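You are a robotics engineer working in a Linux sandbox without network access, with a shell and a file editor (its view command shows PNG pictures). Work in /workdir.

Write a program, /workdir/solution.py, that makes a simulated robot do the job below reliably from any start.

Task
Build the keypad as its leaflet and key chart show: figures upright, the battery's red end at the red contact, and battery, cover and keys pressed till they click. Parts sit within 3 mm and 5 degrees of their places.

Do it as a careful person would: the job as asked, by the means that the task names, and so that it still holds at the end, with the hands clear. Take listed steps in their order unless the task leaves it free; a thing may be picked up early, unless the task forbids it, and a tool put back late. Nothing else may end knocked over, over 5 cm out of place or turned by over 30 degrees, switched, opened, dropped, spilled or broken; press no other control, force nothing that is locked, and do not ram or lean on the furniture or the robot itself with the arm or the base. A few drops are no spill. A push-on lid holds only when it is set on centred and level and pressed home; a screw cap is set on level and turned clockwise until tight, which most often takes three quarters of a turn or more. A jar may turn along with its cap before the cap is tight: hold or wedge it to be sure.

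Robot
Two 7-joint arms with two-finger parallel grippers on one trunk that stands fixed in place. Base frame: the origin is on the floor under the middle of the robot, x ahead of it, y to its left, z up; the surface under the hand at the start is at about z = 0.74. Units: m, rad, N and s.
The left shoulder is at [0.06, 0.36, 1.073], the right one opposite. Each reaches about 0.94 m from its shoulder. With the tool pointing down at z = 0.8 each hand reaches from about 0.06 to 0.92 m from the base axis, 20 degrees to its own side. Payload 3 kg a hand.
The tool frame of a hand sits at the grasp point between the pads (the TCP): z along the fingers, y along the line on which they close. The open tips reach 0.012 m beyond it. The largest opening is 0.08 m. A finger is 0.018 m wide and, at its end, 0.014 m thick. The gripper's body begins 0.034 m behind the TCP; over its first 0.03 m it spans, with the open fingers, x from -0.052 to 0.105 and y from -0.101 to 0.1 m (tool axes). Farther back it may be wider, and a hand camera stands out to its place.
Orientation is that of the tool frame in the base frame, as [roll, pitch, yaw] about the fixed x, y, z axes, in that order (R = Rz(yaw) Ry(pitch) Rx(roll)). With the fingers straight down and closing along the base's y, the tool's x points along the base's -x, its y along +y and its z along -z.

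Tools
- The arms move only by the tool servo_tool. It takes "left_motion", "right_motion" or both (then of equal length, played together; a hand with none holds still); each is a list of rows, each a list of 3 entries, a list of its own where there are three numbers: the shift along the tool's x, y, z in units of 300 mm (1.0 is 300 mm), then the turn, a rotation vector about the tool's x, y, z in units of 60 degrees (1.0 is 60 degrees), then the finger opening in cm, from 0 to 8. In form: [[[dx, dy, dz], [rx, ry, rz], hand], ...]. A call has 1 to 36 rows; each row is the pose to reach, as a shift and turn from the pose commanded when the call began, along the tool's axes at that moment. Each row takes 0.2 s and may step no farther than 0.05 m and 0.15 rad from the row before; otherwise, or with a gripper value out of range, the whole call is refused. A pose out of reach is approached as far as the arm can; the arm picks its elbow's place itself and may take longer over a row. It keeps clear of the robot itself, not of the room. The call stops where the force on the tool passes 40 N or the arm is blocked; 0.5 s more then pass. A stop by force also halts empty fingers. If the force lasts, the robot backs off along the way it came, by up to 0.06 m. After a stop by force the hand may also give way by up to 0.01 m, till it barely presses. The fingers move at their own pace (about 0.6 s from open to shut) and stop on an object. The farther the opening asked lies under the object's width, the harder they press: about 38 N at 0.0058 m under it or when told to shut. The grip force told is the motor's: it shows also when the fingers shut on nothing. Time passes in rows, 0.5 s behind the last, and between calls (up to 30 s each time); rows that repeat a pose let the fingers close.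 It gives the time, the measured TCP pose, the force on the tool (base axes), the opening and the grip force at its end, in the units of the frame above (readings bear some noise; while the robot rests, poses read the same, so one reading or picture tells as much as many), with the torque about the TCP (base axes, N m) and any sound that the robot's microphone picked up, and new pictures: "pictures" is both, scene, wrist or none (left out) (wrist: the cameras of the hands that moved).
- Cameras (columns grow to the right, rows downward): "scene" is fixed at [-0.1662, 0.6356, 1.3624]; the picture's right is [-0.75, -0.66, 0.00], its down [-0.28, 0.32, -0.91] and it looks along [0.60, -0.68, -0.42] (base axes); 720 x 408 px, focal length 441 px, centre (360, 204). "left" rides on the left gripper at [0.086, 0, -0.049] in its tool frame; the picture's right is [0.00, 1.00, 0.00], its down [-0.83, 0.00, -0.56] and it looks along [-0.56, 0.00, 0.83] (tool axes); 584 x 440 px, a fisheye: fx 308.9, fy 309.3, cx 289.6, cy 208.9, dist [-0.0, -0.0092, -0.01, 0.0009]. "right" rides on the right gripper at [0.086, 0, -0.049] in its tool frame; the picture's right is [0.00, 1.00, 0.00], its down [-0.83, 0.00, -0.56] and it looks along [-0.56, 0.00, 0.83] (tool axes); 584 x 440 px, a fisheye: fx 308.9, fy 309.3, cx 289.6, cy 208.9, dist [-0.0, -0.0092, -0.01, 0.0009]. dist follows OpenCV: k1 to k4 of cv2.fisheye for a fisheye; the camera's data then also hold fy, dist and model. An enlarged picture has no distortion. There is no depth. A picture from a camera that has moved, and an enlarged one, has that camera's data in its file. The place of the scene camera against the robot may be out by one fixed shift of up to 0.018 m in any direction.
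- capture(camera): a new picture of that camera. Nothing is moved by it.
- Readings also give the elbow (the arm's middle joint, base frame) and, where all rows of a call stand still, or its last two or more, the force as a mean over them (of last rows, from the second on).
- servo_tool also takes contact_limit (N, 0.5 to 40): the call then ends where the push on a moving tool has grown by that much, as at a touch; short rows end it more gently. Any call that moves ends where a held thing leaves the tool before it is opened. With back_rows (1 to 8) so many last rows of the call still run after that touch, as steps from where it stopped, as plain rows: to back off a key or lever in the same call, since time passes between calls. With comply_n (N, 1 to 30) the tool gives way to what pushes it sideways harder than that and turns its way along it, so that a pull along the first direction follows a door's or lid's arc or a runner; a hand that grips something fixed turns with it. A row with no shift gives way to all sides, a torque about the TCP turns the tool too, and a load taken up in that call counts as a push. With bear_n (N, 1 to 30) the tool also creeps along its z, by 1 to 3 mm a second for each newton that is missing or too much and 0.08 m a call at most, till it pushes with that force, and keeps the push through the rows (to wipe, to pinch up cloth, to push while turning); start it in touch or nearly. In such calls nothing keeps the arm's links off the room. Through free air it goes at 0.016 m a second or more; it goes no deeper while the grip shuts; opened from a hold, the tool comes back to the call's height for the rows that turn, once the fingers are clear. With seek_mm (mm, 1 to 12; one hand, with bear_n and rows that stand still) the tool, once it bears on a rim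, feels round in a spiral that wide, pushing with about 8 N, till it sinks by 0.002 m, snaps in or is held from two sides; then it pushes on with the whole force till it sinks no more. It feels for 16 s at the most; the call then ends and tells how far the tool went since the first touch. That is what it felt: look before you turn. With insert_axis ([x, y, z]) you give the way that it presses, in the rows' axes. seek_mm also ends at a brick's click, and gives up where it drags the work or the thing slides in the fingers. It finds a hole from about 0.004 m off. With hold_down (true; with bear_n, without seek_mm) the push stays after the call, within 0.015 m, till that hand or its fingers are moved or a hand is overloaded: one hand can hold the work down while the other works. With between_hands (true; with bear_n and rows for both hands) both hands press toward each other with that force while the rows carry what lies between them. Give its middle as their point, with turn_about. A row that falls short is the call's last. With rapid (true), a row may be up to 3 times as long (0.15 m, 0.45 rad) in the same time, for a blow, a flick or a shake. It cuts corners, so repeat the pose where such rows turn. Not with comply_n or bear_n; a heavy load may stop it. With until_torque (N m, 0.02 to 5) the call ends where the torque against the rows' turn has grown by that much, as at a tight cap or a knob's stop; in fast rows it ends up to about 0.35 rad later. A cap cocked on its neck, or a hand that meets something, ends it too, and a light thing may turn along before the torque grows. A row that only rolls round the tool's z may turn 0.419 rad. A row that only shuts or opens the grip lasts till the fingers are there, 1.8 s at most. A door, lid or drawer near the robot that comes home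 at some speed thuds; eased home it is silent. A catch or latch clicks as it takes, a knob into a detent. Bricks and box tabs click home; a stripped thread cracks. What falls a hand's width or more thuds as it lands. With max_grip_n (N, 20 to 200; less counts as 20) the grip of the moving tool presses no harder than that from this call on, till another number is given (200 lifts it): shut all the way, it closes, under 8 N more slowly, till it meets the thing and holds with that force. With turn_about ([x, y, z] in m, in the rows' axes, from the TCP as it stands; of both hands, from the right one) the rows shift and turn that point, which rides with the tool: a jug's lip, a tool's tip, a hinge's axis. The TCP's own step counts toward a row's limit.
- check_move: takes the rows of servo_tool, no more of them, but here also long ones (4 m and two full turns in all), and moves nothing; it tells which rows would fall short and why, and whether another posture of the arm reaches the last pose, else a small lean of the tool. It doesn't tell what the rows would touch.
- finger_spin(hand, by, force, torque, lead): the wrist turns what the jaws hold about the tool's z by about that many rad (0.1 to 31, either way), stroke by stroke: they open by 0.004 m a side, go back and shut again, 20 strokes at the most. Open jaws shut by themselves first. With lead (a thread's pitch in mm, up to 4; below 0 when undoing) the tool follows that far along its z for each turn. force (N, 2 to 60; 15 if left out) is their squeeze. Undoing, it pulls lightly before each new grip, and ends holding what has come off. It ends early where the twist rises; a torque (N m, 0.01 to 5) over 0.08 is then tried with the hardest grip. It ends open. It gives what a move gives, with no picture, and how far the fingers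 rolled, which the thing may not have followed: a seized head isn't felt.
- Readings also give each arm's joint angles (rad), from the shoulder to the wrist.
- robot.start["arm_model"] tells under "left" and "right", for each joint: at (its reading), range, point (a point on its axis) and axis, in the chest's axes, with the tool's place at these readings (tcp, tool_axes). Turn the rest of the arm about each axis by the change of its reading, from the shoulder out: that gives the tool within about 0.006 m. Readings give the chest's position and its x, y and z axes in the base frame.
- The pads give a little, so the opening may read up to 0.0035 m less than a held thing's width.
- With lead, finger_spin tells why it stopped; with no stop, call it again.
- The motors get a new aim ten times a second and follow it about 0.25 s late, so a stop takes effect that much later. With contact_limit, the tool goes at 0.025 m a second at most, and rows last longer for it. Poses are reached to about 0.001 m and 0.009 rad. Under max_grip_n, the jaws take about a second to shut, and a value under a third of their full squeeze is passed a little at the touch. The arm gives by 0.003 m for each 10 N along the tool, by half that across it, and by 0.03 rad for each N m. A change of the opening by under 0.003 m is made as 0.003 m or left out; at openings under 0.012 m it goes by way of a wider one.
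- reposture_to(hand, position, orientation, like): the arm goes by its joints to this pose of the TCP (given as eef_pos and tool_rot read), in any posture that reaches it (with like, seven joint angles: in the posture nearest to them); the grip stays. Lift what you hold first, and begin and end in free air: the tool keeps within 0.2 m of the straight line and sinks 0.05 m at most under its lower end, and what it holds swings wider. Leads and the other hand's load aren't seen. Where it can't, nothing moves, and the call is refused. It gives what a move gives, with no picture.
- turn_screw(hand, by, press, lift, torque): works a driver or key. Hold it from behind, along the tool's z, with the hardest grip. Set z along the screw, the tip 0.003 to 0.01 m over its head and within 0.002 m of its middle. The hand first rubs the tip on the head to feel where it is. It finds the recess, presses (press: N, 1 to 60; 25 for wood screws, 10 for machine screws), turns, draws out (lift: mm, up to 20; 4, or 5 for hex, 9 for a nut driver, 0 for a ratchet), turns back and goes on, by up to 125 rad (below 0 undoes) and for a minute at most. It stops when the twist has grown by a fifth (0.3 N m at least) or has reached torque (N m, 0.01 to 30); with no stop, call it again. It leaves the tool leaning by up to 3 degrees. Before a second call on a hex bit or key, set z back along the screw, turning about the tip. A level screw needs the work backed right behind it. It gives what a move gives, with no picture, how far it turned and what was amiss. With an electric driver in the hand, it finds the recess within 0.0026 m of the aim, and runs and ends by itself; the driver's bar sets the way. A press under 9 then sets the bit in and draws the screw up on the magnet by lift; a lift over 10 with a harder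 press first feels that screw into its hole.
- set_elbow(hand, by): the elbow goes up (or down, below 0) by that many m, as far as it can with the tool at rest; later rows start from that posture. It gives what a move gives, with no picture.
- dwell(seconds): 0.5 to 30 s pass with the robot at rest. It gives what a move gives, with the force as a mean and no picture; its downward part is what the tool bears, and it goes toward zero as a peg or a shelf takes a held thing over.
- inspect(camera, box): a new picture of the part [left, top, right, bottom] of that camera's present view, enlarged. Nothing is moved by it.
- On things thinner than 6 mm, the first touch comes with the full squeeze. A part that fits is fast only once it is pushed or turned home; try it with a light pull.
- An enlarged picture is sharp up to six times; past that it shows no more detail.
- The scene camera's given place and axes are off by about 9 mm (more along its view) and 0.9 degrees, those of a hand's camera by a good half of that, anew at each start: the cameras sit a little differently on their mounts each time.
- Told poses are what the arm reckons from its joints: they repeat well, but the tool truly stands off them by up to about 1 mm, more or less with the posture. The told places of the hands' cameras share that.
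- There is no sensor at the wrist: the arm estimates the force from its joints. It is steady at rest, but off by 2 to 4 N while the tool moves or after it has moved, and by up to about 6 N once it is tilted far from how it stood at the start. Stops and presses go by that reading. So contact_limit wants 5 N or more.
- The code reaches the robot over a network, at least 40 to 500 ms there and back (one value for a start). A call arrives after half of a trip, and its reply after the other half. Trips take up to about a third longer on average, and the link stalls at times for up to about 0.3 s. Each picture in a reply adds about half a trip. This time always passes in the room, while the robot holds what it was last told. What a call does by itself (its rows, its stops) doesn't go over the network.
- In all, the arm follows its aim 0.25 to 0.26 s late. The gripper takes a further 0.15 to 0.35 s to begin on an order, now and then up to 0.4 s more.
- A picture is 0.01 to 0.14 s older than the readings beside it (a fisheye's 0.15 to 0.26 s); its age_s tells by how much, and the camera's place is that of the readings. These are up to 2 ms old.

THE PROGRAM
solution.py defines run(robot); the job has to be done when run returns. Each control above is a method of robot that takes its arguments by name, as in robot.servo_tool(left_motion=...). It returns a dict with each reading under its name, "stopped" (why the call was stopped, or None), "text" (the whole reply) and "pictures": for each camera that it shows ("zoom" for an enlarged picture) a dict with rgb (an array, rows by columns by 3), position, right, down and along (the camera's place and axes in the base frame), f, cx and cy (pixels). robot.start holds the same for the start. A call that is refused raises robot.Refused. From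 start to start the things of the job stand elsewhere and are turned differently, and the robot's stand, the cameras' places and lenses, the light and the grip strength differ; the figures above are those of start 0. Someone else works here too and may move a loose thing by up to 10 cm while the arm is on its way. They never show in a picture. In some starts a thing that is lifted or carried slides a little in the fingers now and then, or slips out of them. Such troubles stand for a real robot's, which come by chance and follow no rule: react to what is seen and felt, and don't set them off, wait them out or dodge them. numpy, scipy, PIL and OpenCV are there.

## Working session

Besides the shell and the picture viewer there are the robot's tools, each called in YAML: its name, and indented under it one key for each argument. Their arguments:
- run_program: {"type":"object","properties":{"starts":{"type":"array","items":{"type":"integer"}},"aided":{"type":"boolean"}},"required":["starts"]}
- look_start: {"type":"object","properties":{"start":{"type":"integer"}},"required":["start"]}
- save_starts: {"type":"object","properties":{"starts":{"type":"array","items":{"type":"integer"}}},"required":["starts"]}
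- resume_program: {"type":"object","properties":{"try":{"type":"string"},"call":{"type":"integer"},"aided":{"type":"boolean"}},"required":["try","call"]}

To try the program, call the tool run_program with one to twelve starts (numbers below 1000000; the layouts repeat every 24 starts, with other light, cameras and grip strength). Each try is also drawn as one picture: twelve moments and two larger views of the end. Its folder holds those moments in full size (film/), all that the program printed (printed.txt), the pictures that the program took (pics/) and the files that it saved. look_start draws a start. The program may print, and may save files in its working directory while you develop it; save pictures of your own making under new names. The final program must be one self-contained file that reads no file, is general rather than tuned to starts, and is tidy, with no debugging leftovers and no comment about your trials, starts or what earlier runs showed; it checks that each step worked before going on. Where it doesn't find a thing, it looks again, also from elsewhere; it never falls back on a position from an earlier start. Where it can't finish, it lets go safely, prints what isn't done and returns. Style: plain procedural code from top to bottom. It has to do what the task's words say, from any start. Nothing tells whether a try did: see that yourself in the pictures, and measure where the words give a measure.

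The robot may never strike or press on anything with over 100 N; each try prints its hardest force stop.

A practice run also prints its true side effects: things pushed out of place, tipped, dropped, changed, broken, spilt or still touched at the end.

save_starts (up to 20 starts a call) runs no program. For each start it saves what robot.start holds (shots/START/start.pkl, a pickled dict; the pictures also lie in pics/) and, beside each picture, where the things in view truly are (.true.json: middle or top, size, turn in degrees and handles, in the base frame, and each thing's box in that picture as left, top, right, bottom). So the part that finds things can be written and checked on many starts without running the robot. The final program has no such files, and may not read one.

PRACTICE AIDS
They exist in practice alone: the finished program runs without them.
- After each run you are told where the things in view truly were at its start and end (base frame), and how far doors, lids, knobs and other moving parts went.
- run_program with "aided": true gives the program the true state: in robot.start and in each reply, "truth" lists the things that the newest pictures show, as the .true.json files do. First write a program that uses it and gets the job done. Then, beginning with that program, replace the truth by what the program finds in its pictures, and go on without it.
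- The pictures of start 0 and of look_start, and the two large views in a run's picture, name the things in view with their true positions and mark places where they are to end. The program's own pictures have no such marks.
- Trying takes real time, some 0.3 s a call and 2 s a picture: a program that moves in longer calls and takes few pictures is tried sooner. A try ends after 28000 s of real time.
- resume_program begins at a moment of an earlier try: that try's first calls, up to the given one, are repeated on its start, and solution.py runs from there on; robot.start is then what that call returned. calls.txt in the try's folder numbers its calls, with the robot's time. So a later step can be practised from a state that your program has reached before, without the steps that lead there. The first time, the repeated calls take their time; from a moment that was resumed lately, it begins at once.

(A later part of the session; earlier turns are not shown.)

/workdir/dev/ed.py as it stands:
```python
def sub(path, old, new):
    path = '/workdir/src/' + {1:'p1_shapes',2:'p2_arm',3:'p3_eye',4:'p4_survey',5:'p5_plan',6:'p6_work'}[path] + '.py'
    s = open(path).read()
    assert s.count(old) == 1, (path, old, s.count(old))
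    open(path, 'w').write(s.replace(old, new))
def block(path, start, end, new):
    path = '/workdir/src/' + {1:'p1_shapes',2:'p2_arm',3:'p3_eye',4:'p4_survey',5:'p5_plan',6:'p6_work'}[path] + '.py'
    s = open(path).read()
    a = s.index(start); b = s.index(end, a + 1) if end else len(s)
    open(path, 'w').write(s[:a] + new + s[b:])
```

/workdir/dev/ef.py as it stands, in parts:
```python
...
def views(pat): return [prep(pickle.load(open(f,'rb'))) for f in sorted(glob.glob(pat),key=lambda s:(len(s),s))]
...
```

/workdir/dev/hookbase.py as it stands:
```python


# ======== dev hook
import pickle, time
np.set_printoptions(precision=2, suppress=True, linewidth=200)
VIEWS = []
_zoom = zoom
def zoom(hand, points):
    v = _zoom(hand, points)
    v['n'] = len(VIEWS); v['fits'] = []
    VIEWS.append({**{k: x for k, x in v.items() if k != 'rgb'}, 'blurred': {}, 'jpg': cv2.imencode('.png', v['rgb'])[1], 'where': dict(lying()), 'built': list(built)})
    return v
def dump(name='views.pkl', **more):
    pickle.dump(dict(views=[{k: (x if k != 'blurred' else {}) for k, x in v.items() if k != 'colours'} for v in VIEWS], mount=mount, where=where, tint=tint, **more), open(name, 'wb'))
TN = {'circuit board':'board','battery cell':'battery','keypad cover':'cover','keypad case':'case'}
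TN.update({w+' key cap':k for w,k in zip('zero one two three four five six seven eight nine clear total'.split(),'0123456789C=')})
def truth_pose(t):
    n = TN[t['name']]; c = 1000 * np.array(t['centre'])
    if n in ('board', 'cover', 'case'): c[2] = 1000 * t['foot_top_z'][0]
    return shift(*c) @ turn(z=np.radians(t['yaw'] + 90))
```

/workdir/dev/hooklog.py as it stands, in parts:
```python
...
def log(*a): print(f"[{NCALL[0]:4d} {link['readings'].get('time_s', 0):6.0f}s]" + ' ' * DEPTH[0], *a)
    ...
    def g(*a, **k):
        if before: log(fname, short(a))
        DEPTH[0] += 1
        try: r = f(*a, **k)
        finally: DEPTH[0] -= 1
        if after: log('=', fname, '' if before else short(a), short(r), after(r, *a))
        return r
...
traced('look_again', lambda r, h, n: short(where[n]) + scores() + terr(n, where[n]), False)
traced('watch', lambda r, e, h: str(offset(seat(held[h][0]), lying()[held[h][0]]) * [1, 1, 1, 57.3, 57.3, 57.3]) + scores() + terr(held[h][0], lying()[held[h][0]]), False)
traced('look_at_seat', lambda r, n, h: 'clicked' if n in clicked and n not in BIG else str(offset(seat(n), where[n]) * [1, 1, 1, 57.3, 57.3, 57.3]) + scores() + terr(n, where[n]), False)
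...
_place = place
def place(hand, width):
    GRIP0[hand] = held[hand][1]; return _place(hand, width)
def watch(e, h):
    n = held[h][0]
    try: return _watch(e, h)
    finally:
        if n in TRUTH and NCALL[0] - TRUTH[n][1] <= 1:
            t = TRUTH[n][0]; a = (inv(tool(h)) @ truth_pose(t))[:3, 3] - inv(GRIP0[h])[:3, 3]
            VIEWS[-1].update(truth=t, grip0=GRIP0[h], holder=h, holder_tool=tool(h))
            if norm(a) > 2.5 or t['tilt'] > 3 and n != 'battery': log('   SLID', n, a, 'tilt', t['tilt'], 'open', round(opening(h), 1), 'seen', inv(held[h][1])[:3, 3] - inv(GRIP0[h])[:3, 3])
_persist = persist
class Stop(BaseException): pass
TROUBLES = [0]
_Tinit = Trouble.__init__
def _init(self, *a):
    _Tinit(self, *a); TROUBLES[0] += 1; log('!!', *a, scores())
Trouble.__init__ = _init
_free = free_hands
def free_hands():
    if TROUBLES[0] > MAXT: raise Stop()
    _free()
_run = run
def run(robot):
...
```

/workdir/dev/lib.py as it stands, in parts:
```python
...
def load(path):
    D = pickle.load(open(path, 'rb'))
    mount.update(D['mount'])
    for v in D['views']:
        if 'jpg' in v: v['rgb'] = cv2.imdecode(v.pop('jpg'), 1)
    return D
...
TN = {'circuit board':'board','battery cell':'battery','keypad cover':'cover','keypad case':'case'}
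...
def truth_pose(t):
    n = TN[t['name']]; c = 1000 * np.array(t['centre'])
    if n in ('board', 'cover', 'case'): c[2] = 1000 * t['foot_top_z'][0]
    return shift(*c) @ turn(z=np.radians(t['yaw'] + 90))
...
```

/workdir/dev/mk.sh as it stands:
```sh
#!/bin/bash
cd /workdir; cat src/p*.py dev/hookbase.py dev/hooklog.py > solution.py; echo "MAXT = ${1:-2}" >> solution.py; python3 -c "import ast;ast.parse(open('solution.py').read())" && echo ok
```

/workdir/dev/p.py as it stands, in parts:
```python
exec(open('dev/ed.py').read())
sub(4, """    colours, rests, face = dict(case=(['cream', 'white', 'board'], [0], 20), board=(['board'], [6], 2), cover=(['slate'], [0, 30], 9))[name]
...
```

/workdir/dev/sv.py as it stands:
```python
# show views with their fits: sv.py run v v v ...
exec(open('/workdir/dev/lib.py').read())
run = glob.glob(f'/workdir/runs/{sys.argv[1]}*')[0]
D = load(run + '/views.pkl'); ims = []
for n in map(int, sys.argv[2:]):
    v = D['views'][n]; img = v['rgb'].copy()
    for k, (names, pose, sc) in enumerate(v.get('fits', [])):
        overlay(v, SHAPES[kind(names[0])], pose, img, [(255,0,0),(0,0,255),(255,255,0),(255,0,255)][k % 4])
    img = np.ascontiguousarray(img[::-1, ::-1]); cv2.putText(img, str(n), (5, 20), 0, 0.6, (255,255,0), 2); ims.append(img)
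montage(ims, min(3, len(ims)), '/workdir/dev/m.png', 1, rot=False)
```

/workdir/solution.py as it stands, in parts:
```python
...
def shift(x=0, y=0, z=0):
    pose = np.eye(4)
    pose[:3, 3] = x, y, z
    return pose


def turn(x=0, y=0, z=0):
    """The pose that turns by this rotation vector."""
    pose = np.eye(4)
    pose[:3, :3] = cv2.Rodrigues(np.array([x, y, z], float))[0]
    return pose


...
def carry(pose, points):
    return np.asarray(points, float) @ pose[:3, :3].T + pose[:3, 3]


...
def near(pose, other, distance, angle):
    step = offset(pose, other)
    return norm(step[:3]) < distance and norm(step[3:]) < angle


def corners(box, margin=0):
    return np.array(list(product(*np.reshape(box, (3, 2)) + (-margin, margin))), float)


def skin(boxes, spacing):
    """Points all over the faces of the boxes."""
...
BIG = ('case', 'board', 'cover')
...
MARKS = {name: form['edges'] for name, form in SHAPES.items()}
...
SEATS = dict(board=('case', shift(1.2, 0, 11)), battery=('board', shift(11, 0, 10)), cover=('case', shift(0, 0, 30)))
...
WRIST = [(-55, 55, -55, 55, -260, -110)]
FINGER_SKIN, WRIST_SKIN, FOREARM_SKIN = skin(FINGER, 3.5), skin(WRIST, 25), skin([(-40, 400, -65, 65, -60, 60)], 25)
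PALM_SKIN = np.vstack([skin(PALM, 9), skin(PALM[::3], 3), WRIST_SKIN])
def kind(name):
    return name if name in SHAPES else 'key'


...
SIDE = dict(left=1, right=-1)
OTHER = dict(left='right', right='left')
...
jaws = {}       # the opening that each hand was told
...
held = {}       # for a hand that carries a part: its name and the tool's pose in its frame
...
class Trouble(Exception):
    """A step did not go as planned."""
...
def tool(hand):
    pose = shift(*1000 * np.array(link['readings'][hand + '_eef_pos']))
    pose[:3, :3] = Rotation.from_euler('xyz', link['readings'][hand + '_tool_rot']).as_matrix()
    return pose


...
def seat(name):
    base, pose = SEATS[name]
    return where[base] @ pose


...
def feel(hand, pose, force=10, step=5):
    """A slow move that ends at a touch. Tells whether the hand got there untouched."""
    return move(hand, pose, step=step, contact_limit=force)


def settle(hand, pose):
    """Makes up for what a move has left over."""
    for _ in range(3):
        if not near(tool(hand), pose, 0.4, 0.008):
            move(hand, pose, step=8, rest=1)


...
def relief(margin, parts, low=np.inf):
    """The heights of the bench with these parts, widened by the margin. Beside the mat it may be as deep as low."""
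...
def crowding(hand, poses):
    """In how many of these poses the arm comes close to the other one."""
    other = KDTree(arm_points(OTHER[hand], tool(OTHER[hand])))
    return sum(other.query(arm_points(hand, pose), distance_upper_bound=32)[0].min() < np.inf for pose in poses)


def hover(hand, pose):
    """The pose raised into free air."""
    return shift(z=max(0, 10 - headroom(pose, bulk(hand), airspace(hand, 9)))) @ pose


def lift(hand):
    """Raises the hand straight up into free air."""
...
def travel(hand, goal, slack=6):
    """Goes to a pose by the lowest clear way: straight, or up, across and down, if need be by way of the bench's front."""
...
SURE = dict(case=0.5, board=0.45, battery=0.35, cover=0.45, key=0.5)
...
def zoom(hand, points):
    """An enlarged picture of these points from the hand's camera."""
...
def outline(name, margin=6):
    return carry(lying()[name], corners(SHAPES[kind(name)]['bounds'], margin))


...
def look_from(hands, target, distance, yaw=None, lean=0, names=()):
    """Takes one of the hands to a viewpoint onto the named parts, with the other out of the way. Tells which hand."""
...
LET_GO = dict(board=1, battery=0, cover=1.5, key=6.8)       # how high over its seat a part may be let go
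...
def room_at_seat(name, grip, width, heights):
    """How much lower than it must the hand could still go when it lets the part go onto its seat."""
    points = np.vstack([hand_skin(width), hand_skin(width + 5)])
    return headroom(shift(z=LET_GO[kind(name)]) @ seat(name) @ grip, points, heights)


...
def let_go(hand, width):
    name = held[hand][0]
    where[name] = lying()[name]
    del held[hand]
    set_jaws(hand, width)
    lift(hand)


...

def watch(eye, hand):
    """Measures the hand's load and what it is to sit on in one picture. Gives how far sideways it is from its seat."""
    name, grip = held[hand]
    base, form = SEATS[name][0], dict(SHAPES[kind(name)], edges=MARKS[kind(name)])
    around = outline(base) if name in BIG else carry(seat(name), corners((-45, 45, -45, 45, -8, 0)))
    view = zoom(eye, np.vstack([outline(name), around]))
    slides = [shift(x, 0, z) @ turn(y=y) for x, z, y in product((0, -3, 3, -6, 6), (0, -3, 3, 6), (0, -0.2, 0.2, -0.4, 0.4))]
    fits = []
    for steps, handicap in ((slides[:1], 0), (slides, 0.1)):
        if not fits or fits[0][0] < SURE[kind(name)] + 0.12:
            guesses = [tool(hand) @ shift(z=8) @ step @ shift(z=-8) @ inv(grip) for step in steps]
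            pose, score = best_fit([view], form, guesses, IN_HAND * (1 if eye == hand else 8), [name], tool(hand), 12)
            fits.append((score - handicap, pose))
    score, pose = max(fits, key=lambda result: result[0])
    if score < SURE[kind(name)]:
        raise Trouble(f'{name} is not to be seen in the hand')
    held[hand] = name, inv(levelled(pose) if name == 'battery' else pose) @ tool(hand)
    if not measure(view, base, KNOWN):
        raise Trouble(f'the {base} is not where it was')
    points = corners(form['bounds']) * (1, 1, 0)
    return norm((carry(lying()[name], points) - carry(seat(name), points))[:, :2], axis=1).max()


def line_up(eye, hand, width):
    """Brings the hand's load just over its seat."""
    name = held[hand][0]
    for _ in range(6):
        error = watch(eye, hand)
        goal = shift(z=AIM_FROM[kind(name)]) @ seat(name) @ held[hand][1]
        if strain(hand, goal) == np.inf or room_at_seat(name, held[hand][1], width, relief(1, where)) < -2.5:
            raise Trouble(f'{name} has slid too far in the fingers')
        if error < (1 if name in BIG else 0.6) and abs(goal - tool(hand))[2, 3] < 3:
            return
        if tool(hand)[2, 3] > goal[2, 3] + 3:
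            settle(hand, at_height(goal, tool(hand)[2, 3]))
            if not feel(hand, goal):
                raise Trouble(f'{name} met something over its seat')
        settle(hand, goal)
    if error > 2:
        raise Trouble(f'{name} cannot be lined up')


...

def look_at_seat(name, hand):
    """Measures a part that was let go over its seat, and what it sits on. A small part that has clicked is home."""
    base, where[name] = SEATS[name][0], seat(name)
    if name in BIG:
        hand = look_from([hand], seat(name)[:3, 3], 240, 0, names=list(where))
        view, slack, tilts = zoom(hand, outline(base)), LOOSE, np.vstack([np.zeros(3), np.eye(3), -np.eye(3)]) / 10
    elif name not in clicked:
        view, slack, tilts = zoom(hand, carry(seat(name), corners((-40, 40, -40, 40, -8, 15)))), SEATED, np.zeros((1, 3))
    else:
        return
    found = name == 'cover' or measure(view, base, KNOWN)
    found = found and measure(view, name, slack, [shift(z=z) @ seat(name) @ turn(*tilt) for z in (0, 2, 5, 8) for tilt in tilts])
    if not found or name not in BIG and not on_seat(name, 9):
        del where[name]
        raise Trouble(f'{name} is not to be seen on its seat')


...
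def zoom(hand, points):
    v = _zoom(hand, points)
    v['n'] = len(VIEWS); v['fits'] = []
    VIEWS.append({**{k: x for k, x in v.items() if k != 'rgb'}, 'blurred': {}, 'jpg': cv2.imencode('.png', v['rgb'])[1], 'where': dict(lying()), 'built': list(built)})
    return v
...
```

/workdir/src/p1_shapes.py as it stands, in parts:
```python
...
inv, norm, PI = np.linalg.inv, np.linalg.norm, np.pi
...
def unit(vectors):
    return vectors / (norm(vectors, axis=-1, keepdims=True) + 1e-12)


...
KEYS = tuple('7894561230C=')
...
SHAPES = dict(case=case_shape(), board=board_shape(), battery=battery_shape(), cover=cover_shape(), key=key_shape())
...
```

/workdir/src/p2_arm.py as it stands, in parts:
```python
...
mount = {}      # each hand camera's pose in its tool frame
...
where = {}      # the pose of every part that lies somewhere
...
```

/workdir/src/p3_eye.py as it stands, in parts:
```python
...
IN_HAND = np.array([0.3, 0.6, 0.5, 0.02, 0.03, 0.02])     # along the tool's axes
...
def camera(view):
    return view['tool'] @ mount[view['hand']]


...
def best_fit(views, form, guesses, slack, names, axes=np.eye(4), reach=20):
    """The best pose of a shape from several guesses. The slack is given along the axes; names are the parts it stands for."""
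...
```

```bash
cd /workdir; cut -c1-220 runs/028_start15/log.txt | sed -n '/pick (=/,$p'; cut -c1-220 runs/028_start15/log.txt | grep -v "examine_key\|locate_big" | sed -n '/pick (board/,/pick (battery/p'; cut -c1-220 runs/028_start1/log.txt | grep -v "~\|locate_big" | sed -n '/pick (4/,/pick (5/p;/pick (0/,/pick (C/p'
```

```text
[ 564    936s] pick (=, {hand: left, grip: <[-0.1 -0.  14.3] [  0. 180.  -0.]>, width: 20.00, opening: 27.00, cost: 0.61})
[ 566    939s]  = look_again (left, =) None <[584.  194.8 755.4] [   0.    0. -149.]>sc [0.87] v122err [-1.  -0.2 -0.6] [0.3 0.  0.4] tilt 0
[ 575    951s] place (left, 20.00)
[ 578    958s]  = watch (left, left) 2.49 [-2.14 -1.15 27.66  0.9   1.01  0.25]sc [0.61, 0.72, 0.72] v123err [-2.9 -0.7  0.8] [0.9 1.1 0.3] tilt 2
[ 585    964s]  = watch (left, left) 0.47 [ 0.29 -0.35 12.56 -0.03  0.32 -0.07]sc [0.68, 0.7] v124err [-2.6 -0.1  0.7] [ 0.1  0.4 -0. ] tilt 1
[ 588    967s]  = watch (left, left) 0.61 [-0.5  -0.28 24.31  0.16  0.09 -0.15]sc [0.8, 0.69] v125err [-2.2 -0.1  0.7] [ 0.2  0.2 -0.2] tilt 1
[ 595    973s]  = watch (left, left) 0.34 [-0.23 -0.17 11.9  -0.21 -0.37 -0.25]sc [0.73, 0.71] v126err [-2.1  0.   0.1] [-0.2 -0.3 -0.2] tilt 2
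[ 595    973s]     SLID = [ 0.03 -0.66 -2.49] tilt 2 open 19.2 seen [ 2.1  -0.62 -2.64]
[ 598    976s]  = watch (left, left) 1.01 [ 0.9  -0.38 23.45  0.11 -0.11  0.12]sc [0.89, 0.68] v127err [-2.8  0.2  0.5] [ 0.2 -0.1  0.2] tilt 1
[ 606    983s]  = watch (left, left) 1.21 [ 1.2  -0.03 13.   -0.12  0.77 -0.06]sc [0.82, 0.7] v128err [-2.5 -0.5  0.1] [-0.   0.8  0. ] tilt 1
[ 610    986s]  = watch (left, left) 0.59 [-0.42 -0.38 13.6   0.21 -0.01 -0.09]sc [0.87, 0.7] v129err [-2.2 -0.9 -0. ] [ 0.3  0.1 -0. ] tilt 2
[ 614    990s] = look_at_seat (=, left) None [-0.34  0.04  1.57 -0.11 -0.37  2.08]sc [0.72, 0.96] v130err [-0.9 -0.8 -0.5] [-0.  -0.3 -0.9] tilt 0
[ 614    990s] press (=, (0, 0, 7.40), 20)
[ 616    995s]    * servo_tool 9 (left hand): the force on the tool changed by as much as w ['heard: snap'] {'left': ([669.8, 126.9, 817.0], 0.0)}
[ 617    996s]  = look_at_seat (=, left) None clicked
The keypad is built.
[  87    196s] pick (board, {hand: left, grip: <[55.5  0.  24.5] [  0. 163.  -0.]>, width: 53.80, opening: 63.80, cost: 0.30})
[  89    207s]  = look_again (left, board) None <[815.1 324.3 758.1] [-0.  0. -0.]>sc [0.7] v37err [-0.9 -0.7 -0.9] [-0.1  0.2 -0. ] tilt 0
[  98    219s] place (left, 53.80)
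[ 100    226s]    * servo_tool 15 (left hand): the arm was blocked (arm near the other arm); the commanded pose is now the measured one [] {'right': ([641.9, -9.5, 1020.5], 80.0)}
[ 101    226s]  = watch (right, left) 2.94 [ 2.89 -0.46 54.45 -0.46 -0.18 -0.01]sc [0.27, 0.71, 0.48, 0.83] v38err [ 1.9 -2.  -0.9] [-0.4 -0.  -0.3] tilt 0
[ 101    226s]     SLID board [-0.8  -2.71 -1.65] tilt 0 open 53.5 seen [-2.39 -4.67 -0.24]
[ 101    226s]  !! board has slid too far in the fingers sc [] v38
Looking again: board has slid too far in the fingers.
[ 103    233s] put_down (left, <[689.  390.9 774.6] [ -0. 163.   0.]>, 61.50)
[ 108    246s] take_stock (board)
[ 134    301s] pick (board, {hand: left, grip: <[56.8 -0.  22.4] [-180.    0.   -0.]>, width: 53.80, opening: 63.80, cost: -0.16})
[ 138    313s]  = look_again (left, board) None <[634.3 390.3 748.3] [ 0.  0. -0.]>sc [0.65, 0.65] v50err [-0.7 -0.7 -0.7] [ 0.1  0.2 -0.1] tilt 0
[ 144    322s] place (left, 53.80)
[ 147    330s]  = watch (right, left) 1.01 [ 0.22  0.07 53.79 -0.46 -0.11 -0.55]sc [0.76, 0.92] v51err [ 0.3 -1.   0.5] [-0.5 -0.1  0.3] tilt 0
[ 152    336s]  = watch (right, left) 0.46 [ 0.16 -0.1  13.72 -0.02 -0.03 -0.19]sc [0.81, 0.97] v52err [ 0.1 -0.2 -0.5] [-0.2  0.  -0.3] tilt 0
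[ 159    352s] = look_at_seat (board, left) None [ 0.18 -0.18 -0.9  -0.13 -0.15  0.26]sc [0.94, 0.74] v53err [-1.  -0.6 -1. ] [-0.1  0.1  0.3] tilt 0
[ 159    352s] pick (battery, {hand: left, grip: <[ 0.  -0.   7.9] [-127. -127.   -0.]>, width: 14.00, opening: 21.00, cost: 0.60})
[ 271    517s] pick (4, {hand: left, grip: <[ 0.   0.1 14.3] [127. 127.  -0.]>, width: 18.00, opening: 28.00, cost: 0.01})
[ 273    521s]  = look_again (left, 4) None <[ 630.2 -107.9  757.2] [  1.  -0. -12.]>sc [0.98] v66err [-0.8 -0.9  1.2] [ 0.5 -0.2  0.1] tilt 0
[ 282    534s]    * servo_tool 6 (left hand): the held thing left the tool; the commanded pose is now the measured one [] {'left': ([630.7, -108.5, 828.8], 2.6)}
[ 282    534s]  !! 4 slipped out of the left hand sc [] v66
Looking again: 4 slipped out of the left hand.
[ 284    540s] take_stock (4)
[ 306    594s]  = examine_key ([ 630.  -108.   756.7]) (4, <[ 630.1 -108.7  756.7] [ -0.  -0. -12.]>) sc [0.99, 0.99] v76 err [-0.9 -1.7  0.7] [-0.2 -0.3  0.2] tilt 0
[ 306    594s] pick (4, {hand: left, grip: <[ 0.  -0.  14.3] [-127. -127.   -0.]>, width: 18.00, opening: 28.00, cost: -0.37})
[ 309    602s]  = look_again (left, 4) None <[ 630.1 -108.1  757.1] [  1.  -0. -12.]>sc [0.98] v77err [-0.9 -1.1  1.1] [ 0.5 -0.3  0.3] tilt 0
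[ 318    615s] place (left, 18.00)
[ 320    619s]  = watch (left, left) 2.19 [ 1.6  -1.31 26.6   0.71 -0.61 -0.51]sc [0.7, 0.72] v78err [-0.3 -1.6 -0.7] [ 0.5 -0.7 -0.6] tilt 1
[ 320    619s]     SLID 4 [ 1.47  1.1  -1.81] tilt 1 open 17.7 seen [-0.15  0.81 -1.09]
[ 327    626s]  = watch (left, left) 0.75 [-0.22 -0.68 13.97 -0.16  0.31  0.17]sc [0.78, 0.64, 0.64] v79err [-0.1 -2.2 -0.1] [-0.3  0.2 -0.9] tilt 1
[ 327    626s]     SLID 4 [ 2.01  0.99 -1.53] tilt 1 open 17.7 seen [-0.16  0.89 -1.37]
[ 331    630s]  = watch (left, left) 0.37 [ 0.17  0.29 13.41  0.02 -0.29 -0.14]sc [0.73, 0.6, 0.61] v80err [ 0.4 -0.7  0.5] [-0.1 -0.3 -0.2] tilt 1
[ 335    634s] = look_at_seat (4, left) None [-0.24 -0.    1.6   0.4  -0.04 -0.03]sc [0.74, 0.83] v81err [-0.3  0.   0.5] [ 0.3  0.  -0.2] tilt 0
[ 335    634s] press (4, (0, 0, 7.40), 20)
[ 337    639s]    * servo_tool 9 (left hand): the force on the tool changed by as much as w ['heard: snap'] {'left': ([783.3, 180.3, 817.7], 0.0)}
[ 338    640s]  = look_at_seat (4, left) None clicked
[ 338    640s] pick (5, {hand: left, grip: <[-0.   0.1 14.3] [127. 127.  -0.]>, width: 18.00, opening: 28.00, cost: 0.06})
[ 473    831s] pick (0, {hand: left, grip: <[-0.   0.  14.3] [ -0. 180.  -0.]>, width: 20.00, opening: 30.00, cost: 0.01})
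[ 475    833s]  = look_again (left, 0) None <[680.5  68.  756.8] [  1.   1. -93.]>sc [0.98] v105err [-0.5 -1.   0.8] [ 0.7 -0.1  0.2] tilt 0
[ 484    846s] place (left, 20.00)
[ 486    851s]  = watch (left, left) 1.90 [ 1.2  -1.45 24.97  0.32  0.58  0.11]sc [0.91, 0.63, 0.64] v106err [-1.1 -0.9 -0. ] [ 0.4  0.5 -0. ] tilt 1
[ 492    857s]  = watch (left, left) 0.93 [ 0.32  0.85 12.73  0.32  0.94  0.13]sc [0.9, 0.68] v107err [-1.1 -0.6  0.8] [ 0.4  0.9 -0.1] tilt 1
[ 496    860s]  = watch (left, left) 0.60 [-0.57 -0.02 13.74  0.18  0.11  0.16]sc [0.94, 0.66, 0.66] v108err [-1.2 -1.3  0.9] [ 0.3 -0.   0. ] tilt 1
[ 500    864s]  = watch (left, left) 0.57 [-0.53  0.14 13.68  0.29  0.06  0.12]sc [0.94, 0.65, 0.66] v109err [-1.1 -1.3  0.8] [ 0.4 -0.1 -0.1] tilt 1
[ 504    869s] = look_at_seat (0, left) None [-0.03 -0.28  1.33 -0.04 -0.48  1.49]sc [0.64, 0.64, 0.94] v110err [-0.3 -0.8  0.4] [ 0.1 -0.6  0.3] tilt 0
[ 504    869s] press (0, (0, 0, 7.40), 20)
[ 506    874s]    * servo_tool 8 (left hand): the force on the tool changed by as much as w ['heard: snap'] {'left': ([721.4, 180.6, 817.5], 0.0)}
[ 507    875s]  = look_at_seat (0, left) None clicked
[ 507    875s] pick (C, {hand: left, grip: <[ 0.   0.  14.3] [127. 127.  -0.]>, width: 18.00, opening: 28.00, cost: 0.02})
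```

```bash
cd /workdir; python3 dev/sv.py 028_start15 123 124 126 129 130 38
```

```text
(no output)
```

View /workdir/dev/m.png

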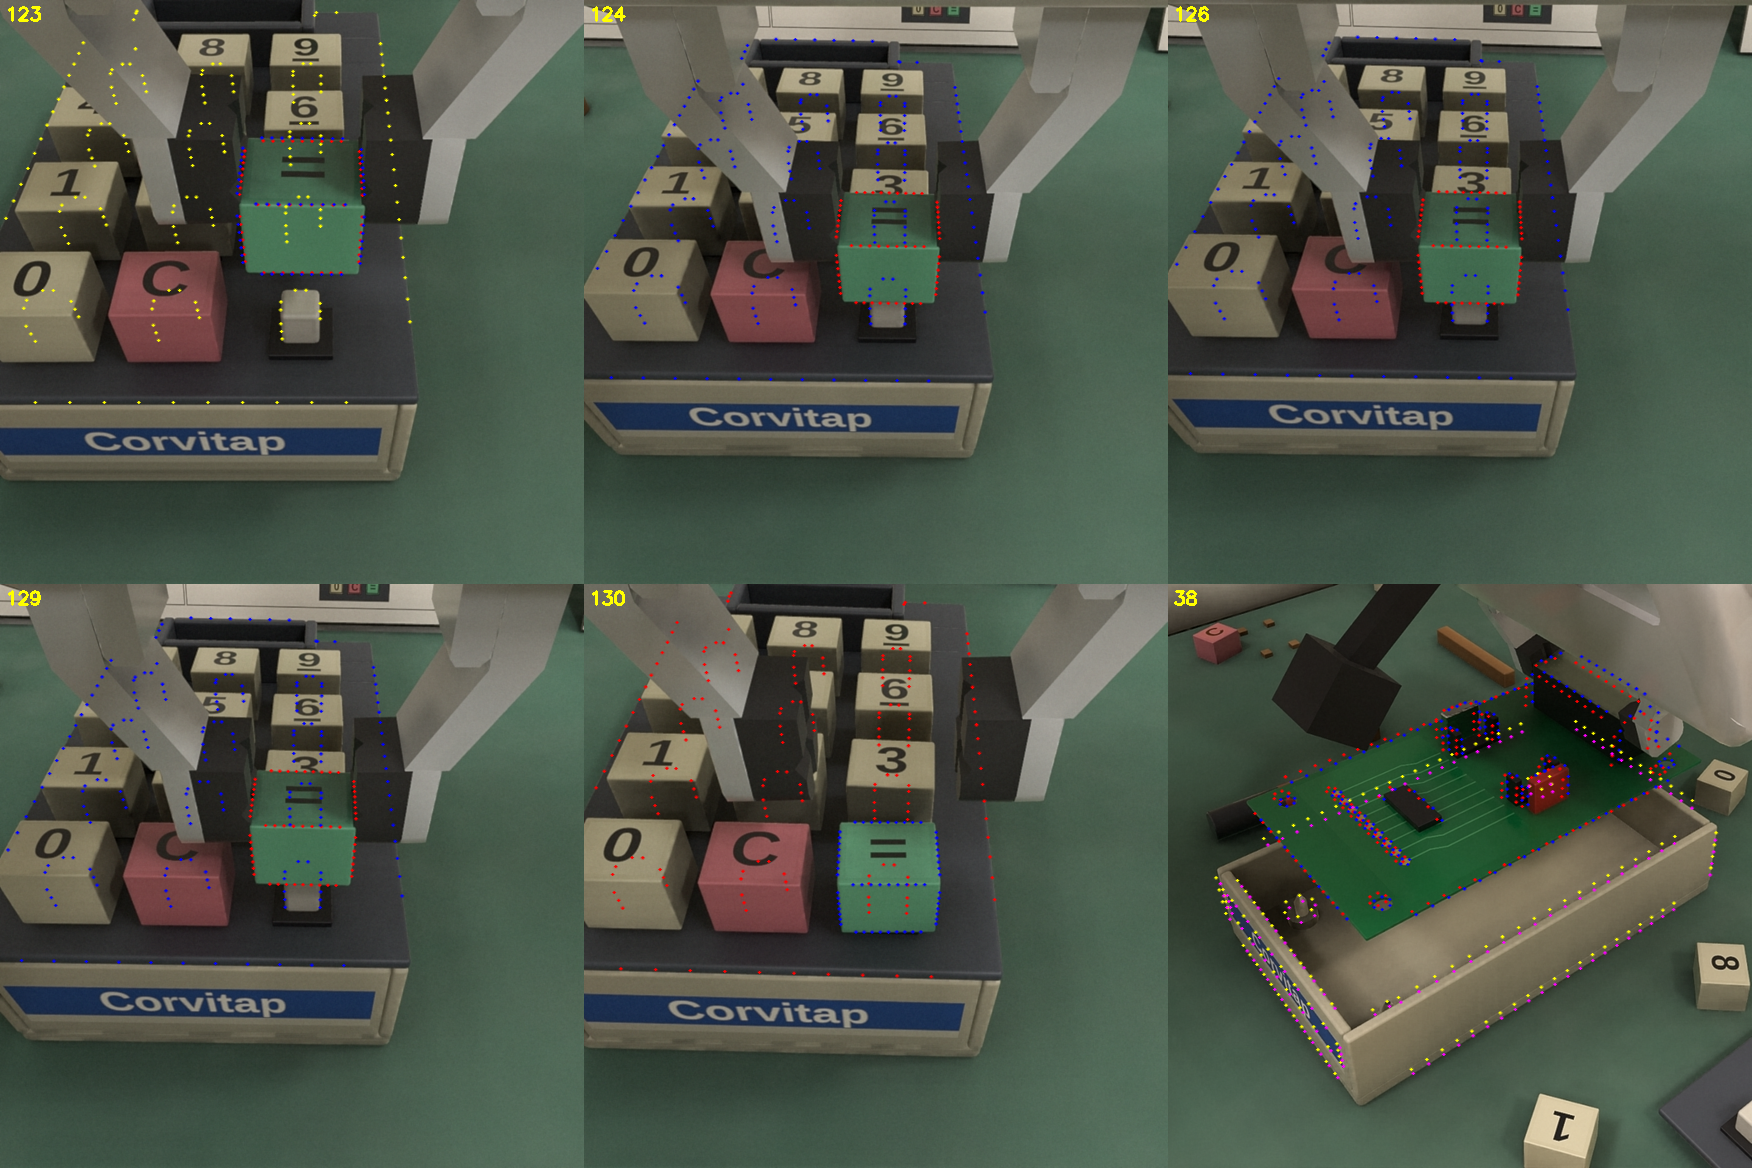

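```bash
cd /workdir; cat > dev/t26.py <<'EOF'
exec(open('/workdir/dev/lib.py').read())
np.set_printoptions(precision=2, suppress=True, linewidth=200)
lying = lambda: where
F = SHAPES['key']
for run in sys.argv[1:]:
    D = pickle.load(open(glob.glob(f'/workdir/runs/{run}')[0] + '/views.pkl', 'rb')); mount.update(D['mount']); rows = []; per = {}
    for v in D['views']:
        if 'truth' not in v or TN[v['truth']['name']] not in KEYS: continue
        name = TN[v['truth']['name']]; v['rgb'] = cv2.imdecode(v['jpg'], 1)
        where.clear(); where.update(v['where'])
        T = truth_pose(v['truth']); cs = [f for f in v['fits'] if f[0][0] == 'cover']
        if not cs: continue
        c = max(cs, key=lambda f: f[2])[1]
        G = v['holder_tool'] @ inv(v['grip0']); L = camera(v); ray = unit(G[:3, 3] - L[:3, 3])
        used = [f for f in v['fits'] if f[0][0] == name]; used = max(zip([f[2] - 0.1 * k for k, f in enumerate(used)], range(9)))[1]
        used = [f for f in v['fits'] if f[0][0] == name][used][1]
        free, sf = best_fit([v], F, [G], IN_HAND * 8, [name], v['holder_tool'], 12)
        one, s1 = best_fit([v], F, [G], IN_HAND, [name], v['holder_tool'], 12)
        d = free[:3, 3] - G[:3, 3]; perp = G.copy(); perp[:3, 3] += d - ray * (ray @ d)
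        R = v['holder_tool'][:3, :3]; fwd = unit(ray * (1, 1, 0))
        rows.append([(p[:3, 3] - T[:3, 3] - c[:3, 3])[:2] for p in (G, used, one, perp, free)] + [fwd[:2], (ray @ d, norm(d - ray * (ray @ d))), (s1, sf)])
        per.setdefault(name, []).append(round(float(ray @ d), 1))
        v['rgb'] = v['blurred'] = None
    A = np.array(rows); C = 1000 * np.array(eval(open(glob.glob(f'/workdir/runs/{run}')[0] + '/c.txt').read()))
    print(run, len(A), 'los', A[:, 6, 0].mean().round(2), A[:, 6, 0].std().round(2), 'perp', np.percentile(A[:, 6, 1], [50, 90, 100]), 'scores', np.percentile(A[:, 7, 0], [0, 10, 50]))
    for k, nm in enumerate(('grip0', 'used', 'one', 'perp', 'free')):
        e = A[:, k] + C; f = (e * A[:, 5]).sum(1); g = e[:, 0] * A[:, 5, 1] - e[:, 1] * A[:, 5, 0]
        print(f'   {nm:6s} fwd {f.mean():.2f} sd {f.std():.2f} max {abs(f).max():.1f} | side {g.mean():.2f} sd {g.std():.2f} max {abs(g).max():.1f}')
    print('  ', {k: v[0] for k, v in per.items()})
EOF
echo "(0.740,0.155)" > runs/028_start15/c.txt; echo "(0.740,0.155)" > runs/028_start13/c.txt; echo "(0.791,0.1543)" > runs/028_start1/c.txt; echo "(0.740,-0.145)" > runs/026_start2/c.txt; echo "(0.740,0.005)" > runs/025_start4/c.txt;  echo "(0.740,-0.145)" > runs/025_start20/c.txt
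(ulimit -v 3000000; timeout 500 python3 dev/t26.py 028_start15 028_start13 028_start1 026_start2 025_start4)
```

```text
028_start15 39 los -0.76 0.74 perp [0.68 1.13 1.33] scores [0.55 0.61 0.78]
   grip0  fwd 0.11 sd 0.54 max 1.2 | side -0.21 sd 0.48 max 1.4
   used   fwd -0.28 sd 0.76 max 2.1 | side -0.02 sd 0.38 max 0.8
   one    fwd 0.17 sd 0.47 max 1.0 | side -0.04 sd 0.40 max 1.0
   perp   fwd 0.40 sd 0.48 max 1.4 | side 0.02 sd 0.42 max 0.8
   free   fwd -0.20 sd 0.52 max 1.4 | side 0.02 sd 0.42 max 0.8
   {'7': -1.0, '8': 0.5, '9': 0.5, '4': -0.9, '5': -0.5, '6': 0.7, '1': -1.2, '2': -0.2, '3': -0.5, '0': -1.2, 'C': -0.5, '=': -2.3}
028_start13 29 los -0.33 0.9 perp [0.53 0.79 1.02] scores [0.78 0.82 0.89]
   grip0  fwd -0.14 sd 0.44 max 1.0 | side 0.01 sd 0.42 max 1.1
   used   fwd -0.16 sd 0.44 max 1.1 | side -0.03 sd 0.28 max 0.6
   one    fwd -0.10 sd 0.43 max 1.0 | side -0.03 sd 0.28 max 0.6
   perp   fwd 0.06 sd 0.50 max 1.2 | side 0.02 sd 0.27 max 0.6
   free   fwd -0.19 sd 0.69 max 1.5 | side 0.02 sd 0.27 max 0.6
   {'7': -0.8, '8': -0.6, '9': 2.0, '4': -0.7, '5': -0.7, '6': -0.4, '1': -0.7, '2': -0.4, '3': 1.5, '0': -1.2, 'C': -1.1, '=': -1.0}
028_start1 32 los -0.75 0.55 perp [0.54 0.95 1.63] scores [0.59 0.65 0.81]
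   grip0  fwd 0.48 sd 0.65 max 1.4 | side -0.35 sd 0.45 max 1.1
   used   fwd 0.40 sd 0.64 max 1.3 | side -0.44 sd 0.52 max 1.2
   one    fwd 0.47 sd 0.64 max 1.4 | side -0.44 sd 0.52 max 1.2
   perp   fwd 0.65 sd 0.68 max 1.9 | side -0.48 sd 0.52 max 1.3
   free   fwd 0.08 sd 0.63 max 1.4 | side -0.48 sd 0.52 max 1.3
   {'7': -1.0, '8': -1.0, '9': -1.0, '4': -1.7, '5': -1.4, '6': -0.1, '1': -1.2, '2': -0.5, '3': -0.3, '0': -2.0, 'C': 0.2, '=': -0.6}
026_start2 26 los -0.55 1.16 perp [0.85 1.26 1.38] scores [0.5  0.67 0.81]
   grip0  fwd -0.07 sd 0.43 max 1.0 | side -0.07 sd 0.60 max 1.3
   used   fwd -0.05 sd 0.41 max 1.0 | side -0.10 sd 0.39 max 0.9
   one    fwd -0.00 sd 0.39 max 0.8 | side -0.10 sd 0.40 max 0.9
   perp   fwd 0.19 sd 0.39 max 1.2 | side -0.08 sd 0.41 max 0.8
   free   fwd -0.24 sd 0.94 max 2.3 | side -0.08 sd 0.41 max 0.8
   {'7': -1.3, '8': -0.6, '9': -0.5, '4': -1.1, '5': -1.7, '6': -1.1, '1': -1.4, '2': -1.3, '3': 0.1, '0': 2.1, 'C': -0.7, '=': -0.1}
025_start4 28 los -0.52 0.46 perp [0.4  0.77 0.98] scores [0.66 0.78 0.86]
   grip0  fwd -0.09 sd 0.44 max 1.1 | side -0.14 sd 0.35 max 0.8
   used   fwd -0.13 sd 0.38 max 1.0 | side -0.05 sd 0.23 max 0.6
   one    fwd -0.07 sd 0.42 max 1.0 | side -0.05 sd 0.24 max 0.6
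   perp   fwd 0.08 sd 0.44 max 1.0 | side 0.02 sd 0.25 max 0.7
   free   fwd -0.34 sd 0.50 max 1.9 | side 0.02 sd 0.25 max 0.7
   {'7': -0.3, '8': -0.5, '9': -0.0, '4': -0.8, '5': -0.8, '6': -0.8, '1': -0.7, '2': -0.2, '3': 0.5, '0': -0.6, 'C': 0.0, '=': -1.1}
```

```bash
cd /workdir; cat > /tmp/e.py <<'EOF'
exec(open('dev/ed.py').read())
sub(1, "skin([(-40, 400, -65, 65, -60, 60)], 25)", "skin([(-40, 400, -85, 85, -70, 70)], 25)")
sub(2, "distance_upper_bound=32", "distance_upper_bound=40")
block(6, "def watch(eye, hand):", "    if score < SURE[kind(name)]:\n        raise Trouble(f'{name} is not to be seen in", '''def watch(eye, hand, taken):
    """Measures the hand's load, which may have slid from the grip taken, and what it is to sit on, in one picture.

    Gives how far sideways the load is from its seat.
    """
    name, grip = held[hand]
    base, form = SEATS[name][0], dict(SHAPES[kind(name)], edges=MARKS[kind(name)])
    around = outline(base) if name in BIG else carry(seat(name), corners((-45, 45, -45, 45, -8, 0)))
    view, unmoved = zoom(eye, np.vstack([outline(name), around])), tool(hand) @ inv(taken)
    slack, play = (IN_HAND, 1.5) if eye == hand else (8 * IN_HAND, 4)
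    pose, score = best_fit([view], form, [unmoved], slack, [name], tool(hand), 12)
    if score < SURE[kind(name)] + 0.05 or not near(pose, unmoved, play, 0.08):
        slides = product((0, -3, 3, -6, 6), (0, -3, 3, 6), (0, -0.2, 0.2, -0.4, 0.4))
        guesses = [tool(hand) @ shift(x, 0, z + 8) @ turn(y=y) @ shift(z=-8) @ inv(grip) for x, z, y in slides]
        pose, score = best_fit([view], form, [pose] + guesses, np.maximum(slack, 2 * IN_HAND), [name], tool(hand), 12)
''')
sub(6, "def line_up(eye, hand, width):", "def line_up(eye, hand, taken, width):")
sub(6, "error = watch(eye, hand)", "error = watch(eye, hand, taken)")
block(6, "def place(hand, width):", "def look_at_seat", '''def place(hand, width):
    """Lowers the hand's load onto its seat and lets go. If it catches, it is tried from another view or a little aside."""
    name, taken = held[hand]
    travel(hand, hover(hand, seat(name) @ taken))
    eye = OTHER[hand] if name in BIG else hand
    for yaw, aside in ((1, 0), (1.9, 0), (0.3, 1), (1.4, -1)):
        if name in BIG:
            jaws[eye] = 80
            look_from([eye], carry(lying()[name], MARKS[name][::7, :3]), 280, yaw * SIDE[hand], names=list(lying()))
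        line_up(eye, hand, taken, width)
        room = room_at_seat(name, held[hand][1], width, relief(1, where))
        lowest = -6 if name == 'battery' else max(0.5, LET_GO[kind(name)] - max(0, room - 0.9))
        settle(hand, tool(hand) @ shift(x=aside))
        goal = shift(z=lowest) @ seat(name) @ held[hand][1] @ shift(x=aside)
        feel(hand, goal, 18 if name == 'battery' else 9, step=2)
        if name in clicked or lying()[name][2, 3] - seat(name)[2, 3] < LET_GO[kind(name)] + 1.3:
            return let_go(hand, width + 5)
        lift(hand)
    raise Trouble(f'{name} does not go onto its seat')


''')
EOF
python3 /tmp/e.py
sed -i "s/traced('watch', lambda r, e, h:/traced('watch', lambda r, e, h, t:/; s/^def watch(e, h):/def watch(e, h, tk):/; s/try: return _watch(e, h)/try: return _watch(e, h, tk)/" dev/hooklog.py
cat >> dev/hooklog.py <<'EOF'
_crowding = crowding
def crowding(hand, poses):
    r = _crowding(hand, poses)
    if r and len(poses) > 1: log('  ~ crowded way', hand, r, len(poses))
    return r
EOF
dev/mk.sh 6; cat >> solution.py <<'EOF'
for key, a in zip(KEYS, (0, 3, 5, 7, 9, -4, -6, -8, 12, -11, 6, -5)): SEATS[key] = ('cover', SEATS[key][1] @ turn(z=np.radians(a)))
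EOF
```

```text
ok
```

run_program:
  starts: [10]
  aided: true

```text
start 10: the program ran to its end; ended at 1387 s after 722 calls; force stops 0; side effects: none; picture: runs/029_start10/film.png
truly, at the start (base frame, m): circuit board middle [0.816, 0.225, 0.77], turned -90.0 degrees; battery cell middle [0.909, 0.133, 0.756], turned -90.0 degrees; keypad cover middle [0.815, -0.115, 0.76], turned -90.0 degrees; seven key cap middle [0.9, 0.293, 0.756], turned 93.0 degrees; eight key cap middle [0.574, -0.052, 0.756], turned -146.0 degrees; nine key cap middle [0.624, -0.027, 0.756], turned 45.0 degrees; four key cap middle [0.634, -0.131, 0.756], turned -127.0 degrees; five key cap middle [0.748, 0.314, 0.756], turned 20.0 degrees; six key cap middle [0.659, -0.223, 0.756], turned 113.0 degrees; one key cap middle [0.712, 0.249, 0.756], turned 176.0 degrees; two key cap middle [0.611, 0.085, 0.756], turned -96.0 degrees; three key cap middle [0.835, -0.192, 0.756], turned 122.0 degrees; zero key cap middle [0.571, -0.171, 0.756], turned 6.0 degrees; clear key cap middle [0.568, 0.097, 0.756], turned -74.0 degrees; total key cap middle [0.594, 0.041, 0.756], turned -88.0 degrees; peg middle [0.62, -0.32, 0.746], turned 5.0 degrees
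truly, at the end (base frame, m): circuit board middle [0.742, 0.054, 0.771], turned -90.0 degrees; battery cell middle [0.753, 0.054, 0.77], turned -90.0 degrees; keypad cover middle [0.741, 0.055, 0.79], turned -90.0 degrees; seven key cap middle [0.765, 0.082, 0.798], turned -89.0 degrees; eight key cap middle [0.765, 0.055, 0.798], turned -88.0 degrees; nine key cap middle [0.765, 0.028, 0.798], turned -90.0 degrees; four key cap middle [0.734, 0.082, 0.798], turned -90.0 degrees; five key cap middle [0.734, 0.055, 0.798], turned -88.0 degrees; six key cap middle [0.734, 0.028, 0.798], turned -87.0 degrees; one key cap middle [0.703, 0.081, 0.798], turned -89.0 degrees; two key cap middle [0.703, 0.054, 0.798], turned -89.0 degrees; three key cap middle [0.703, 0.027, 0.798], turned -87.0 degrees; zero key cap middle [0.571, -0.171, 0.756], turned 6.0 degrees; clear key cap middle [0.568, 0.097, 0.756], turned -74.0 degrees; total key cap middle [0.594, 0.041, 0.756], turned -88.0 degrees; keypad case middle [0.741, 0.055, 0.767], turned -90.0 degrees
stopped by hook
[ 288    495s]  !! 9 is not to be seen on its seat sc [0.74, 0.38, 0.4] v65
[ 416    703s]  !! 5 is not to be seen on its seat sc [0.7, 0.32, 0.32] v93
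[ 458    828s]   !! the fingers did not shut on 5 sc [] v106
[ 503    953s]   !! the fingers did not shut on 5 sc [] v119
[ 622   1153s]  !! 2 is not to be seen on its seat sc [0.62, 0.63, 0.48, 0.48] v144
[ 678   1272s]  !! 3 is not to be seen on its seat sc [0.67, 0.23, 0.24] v160
[ 722   1387s]   !! the fingers did not shut on 3 sc [] v173
built 12 real 998 views 174 {'dwell': (7, 4), 'servo': (527, 658), 'inspe': (174, 142), 'set_e': (14, 9)} swivel 50 cpu 187
```

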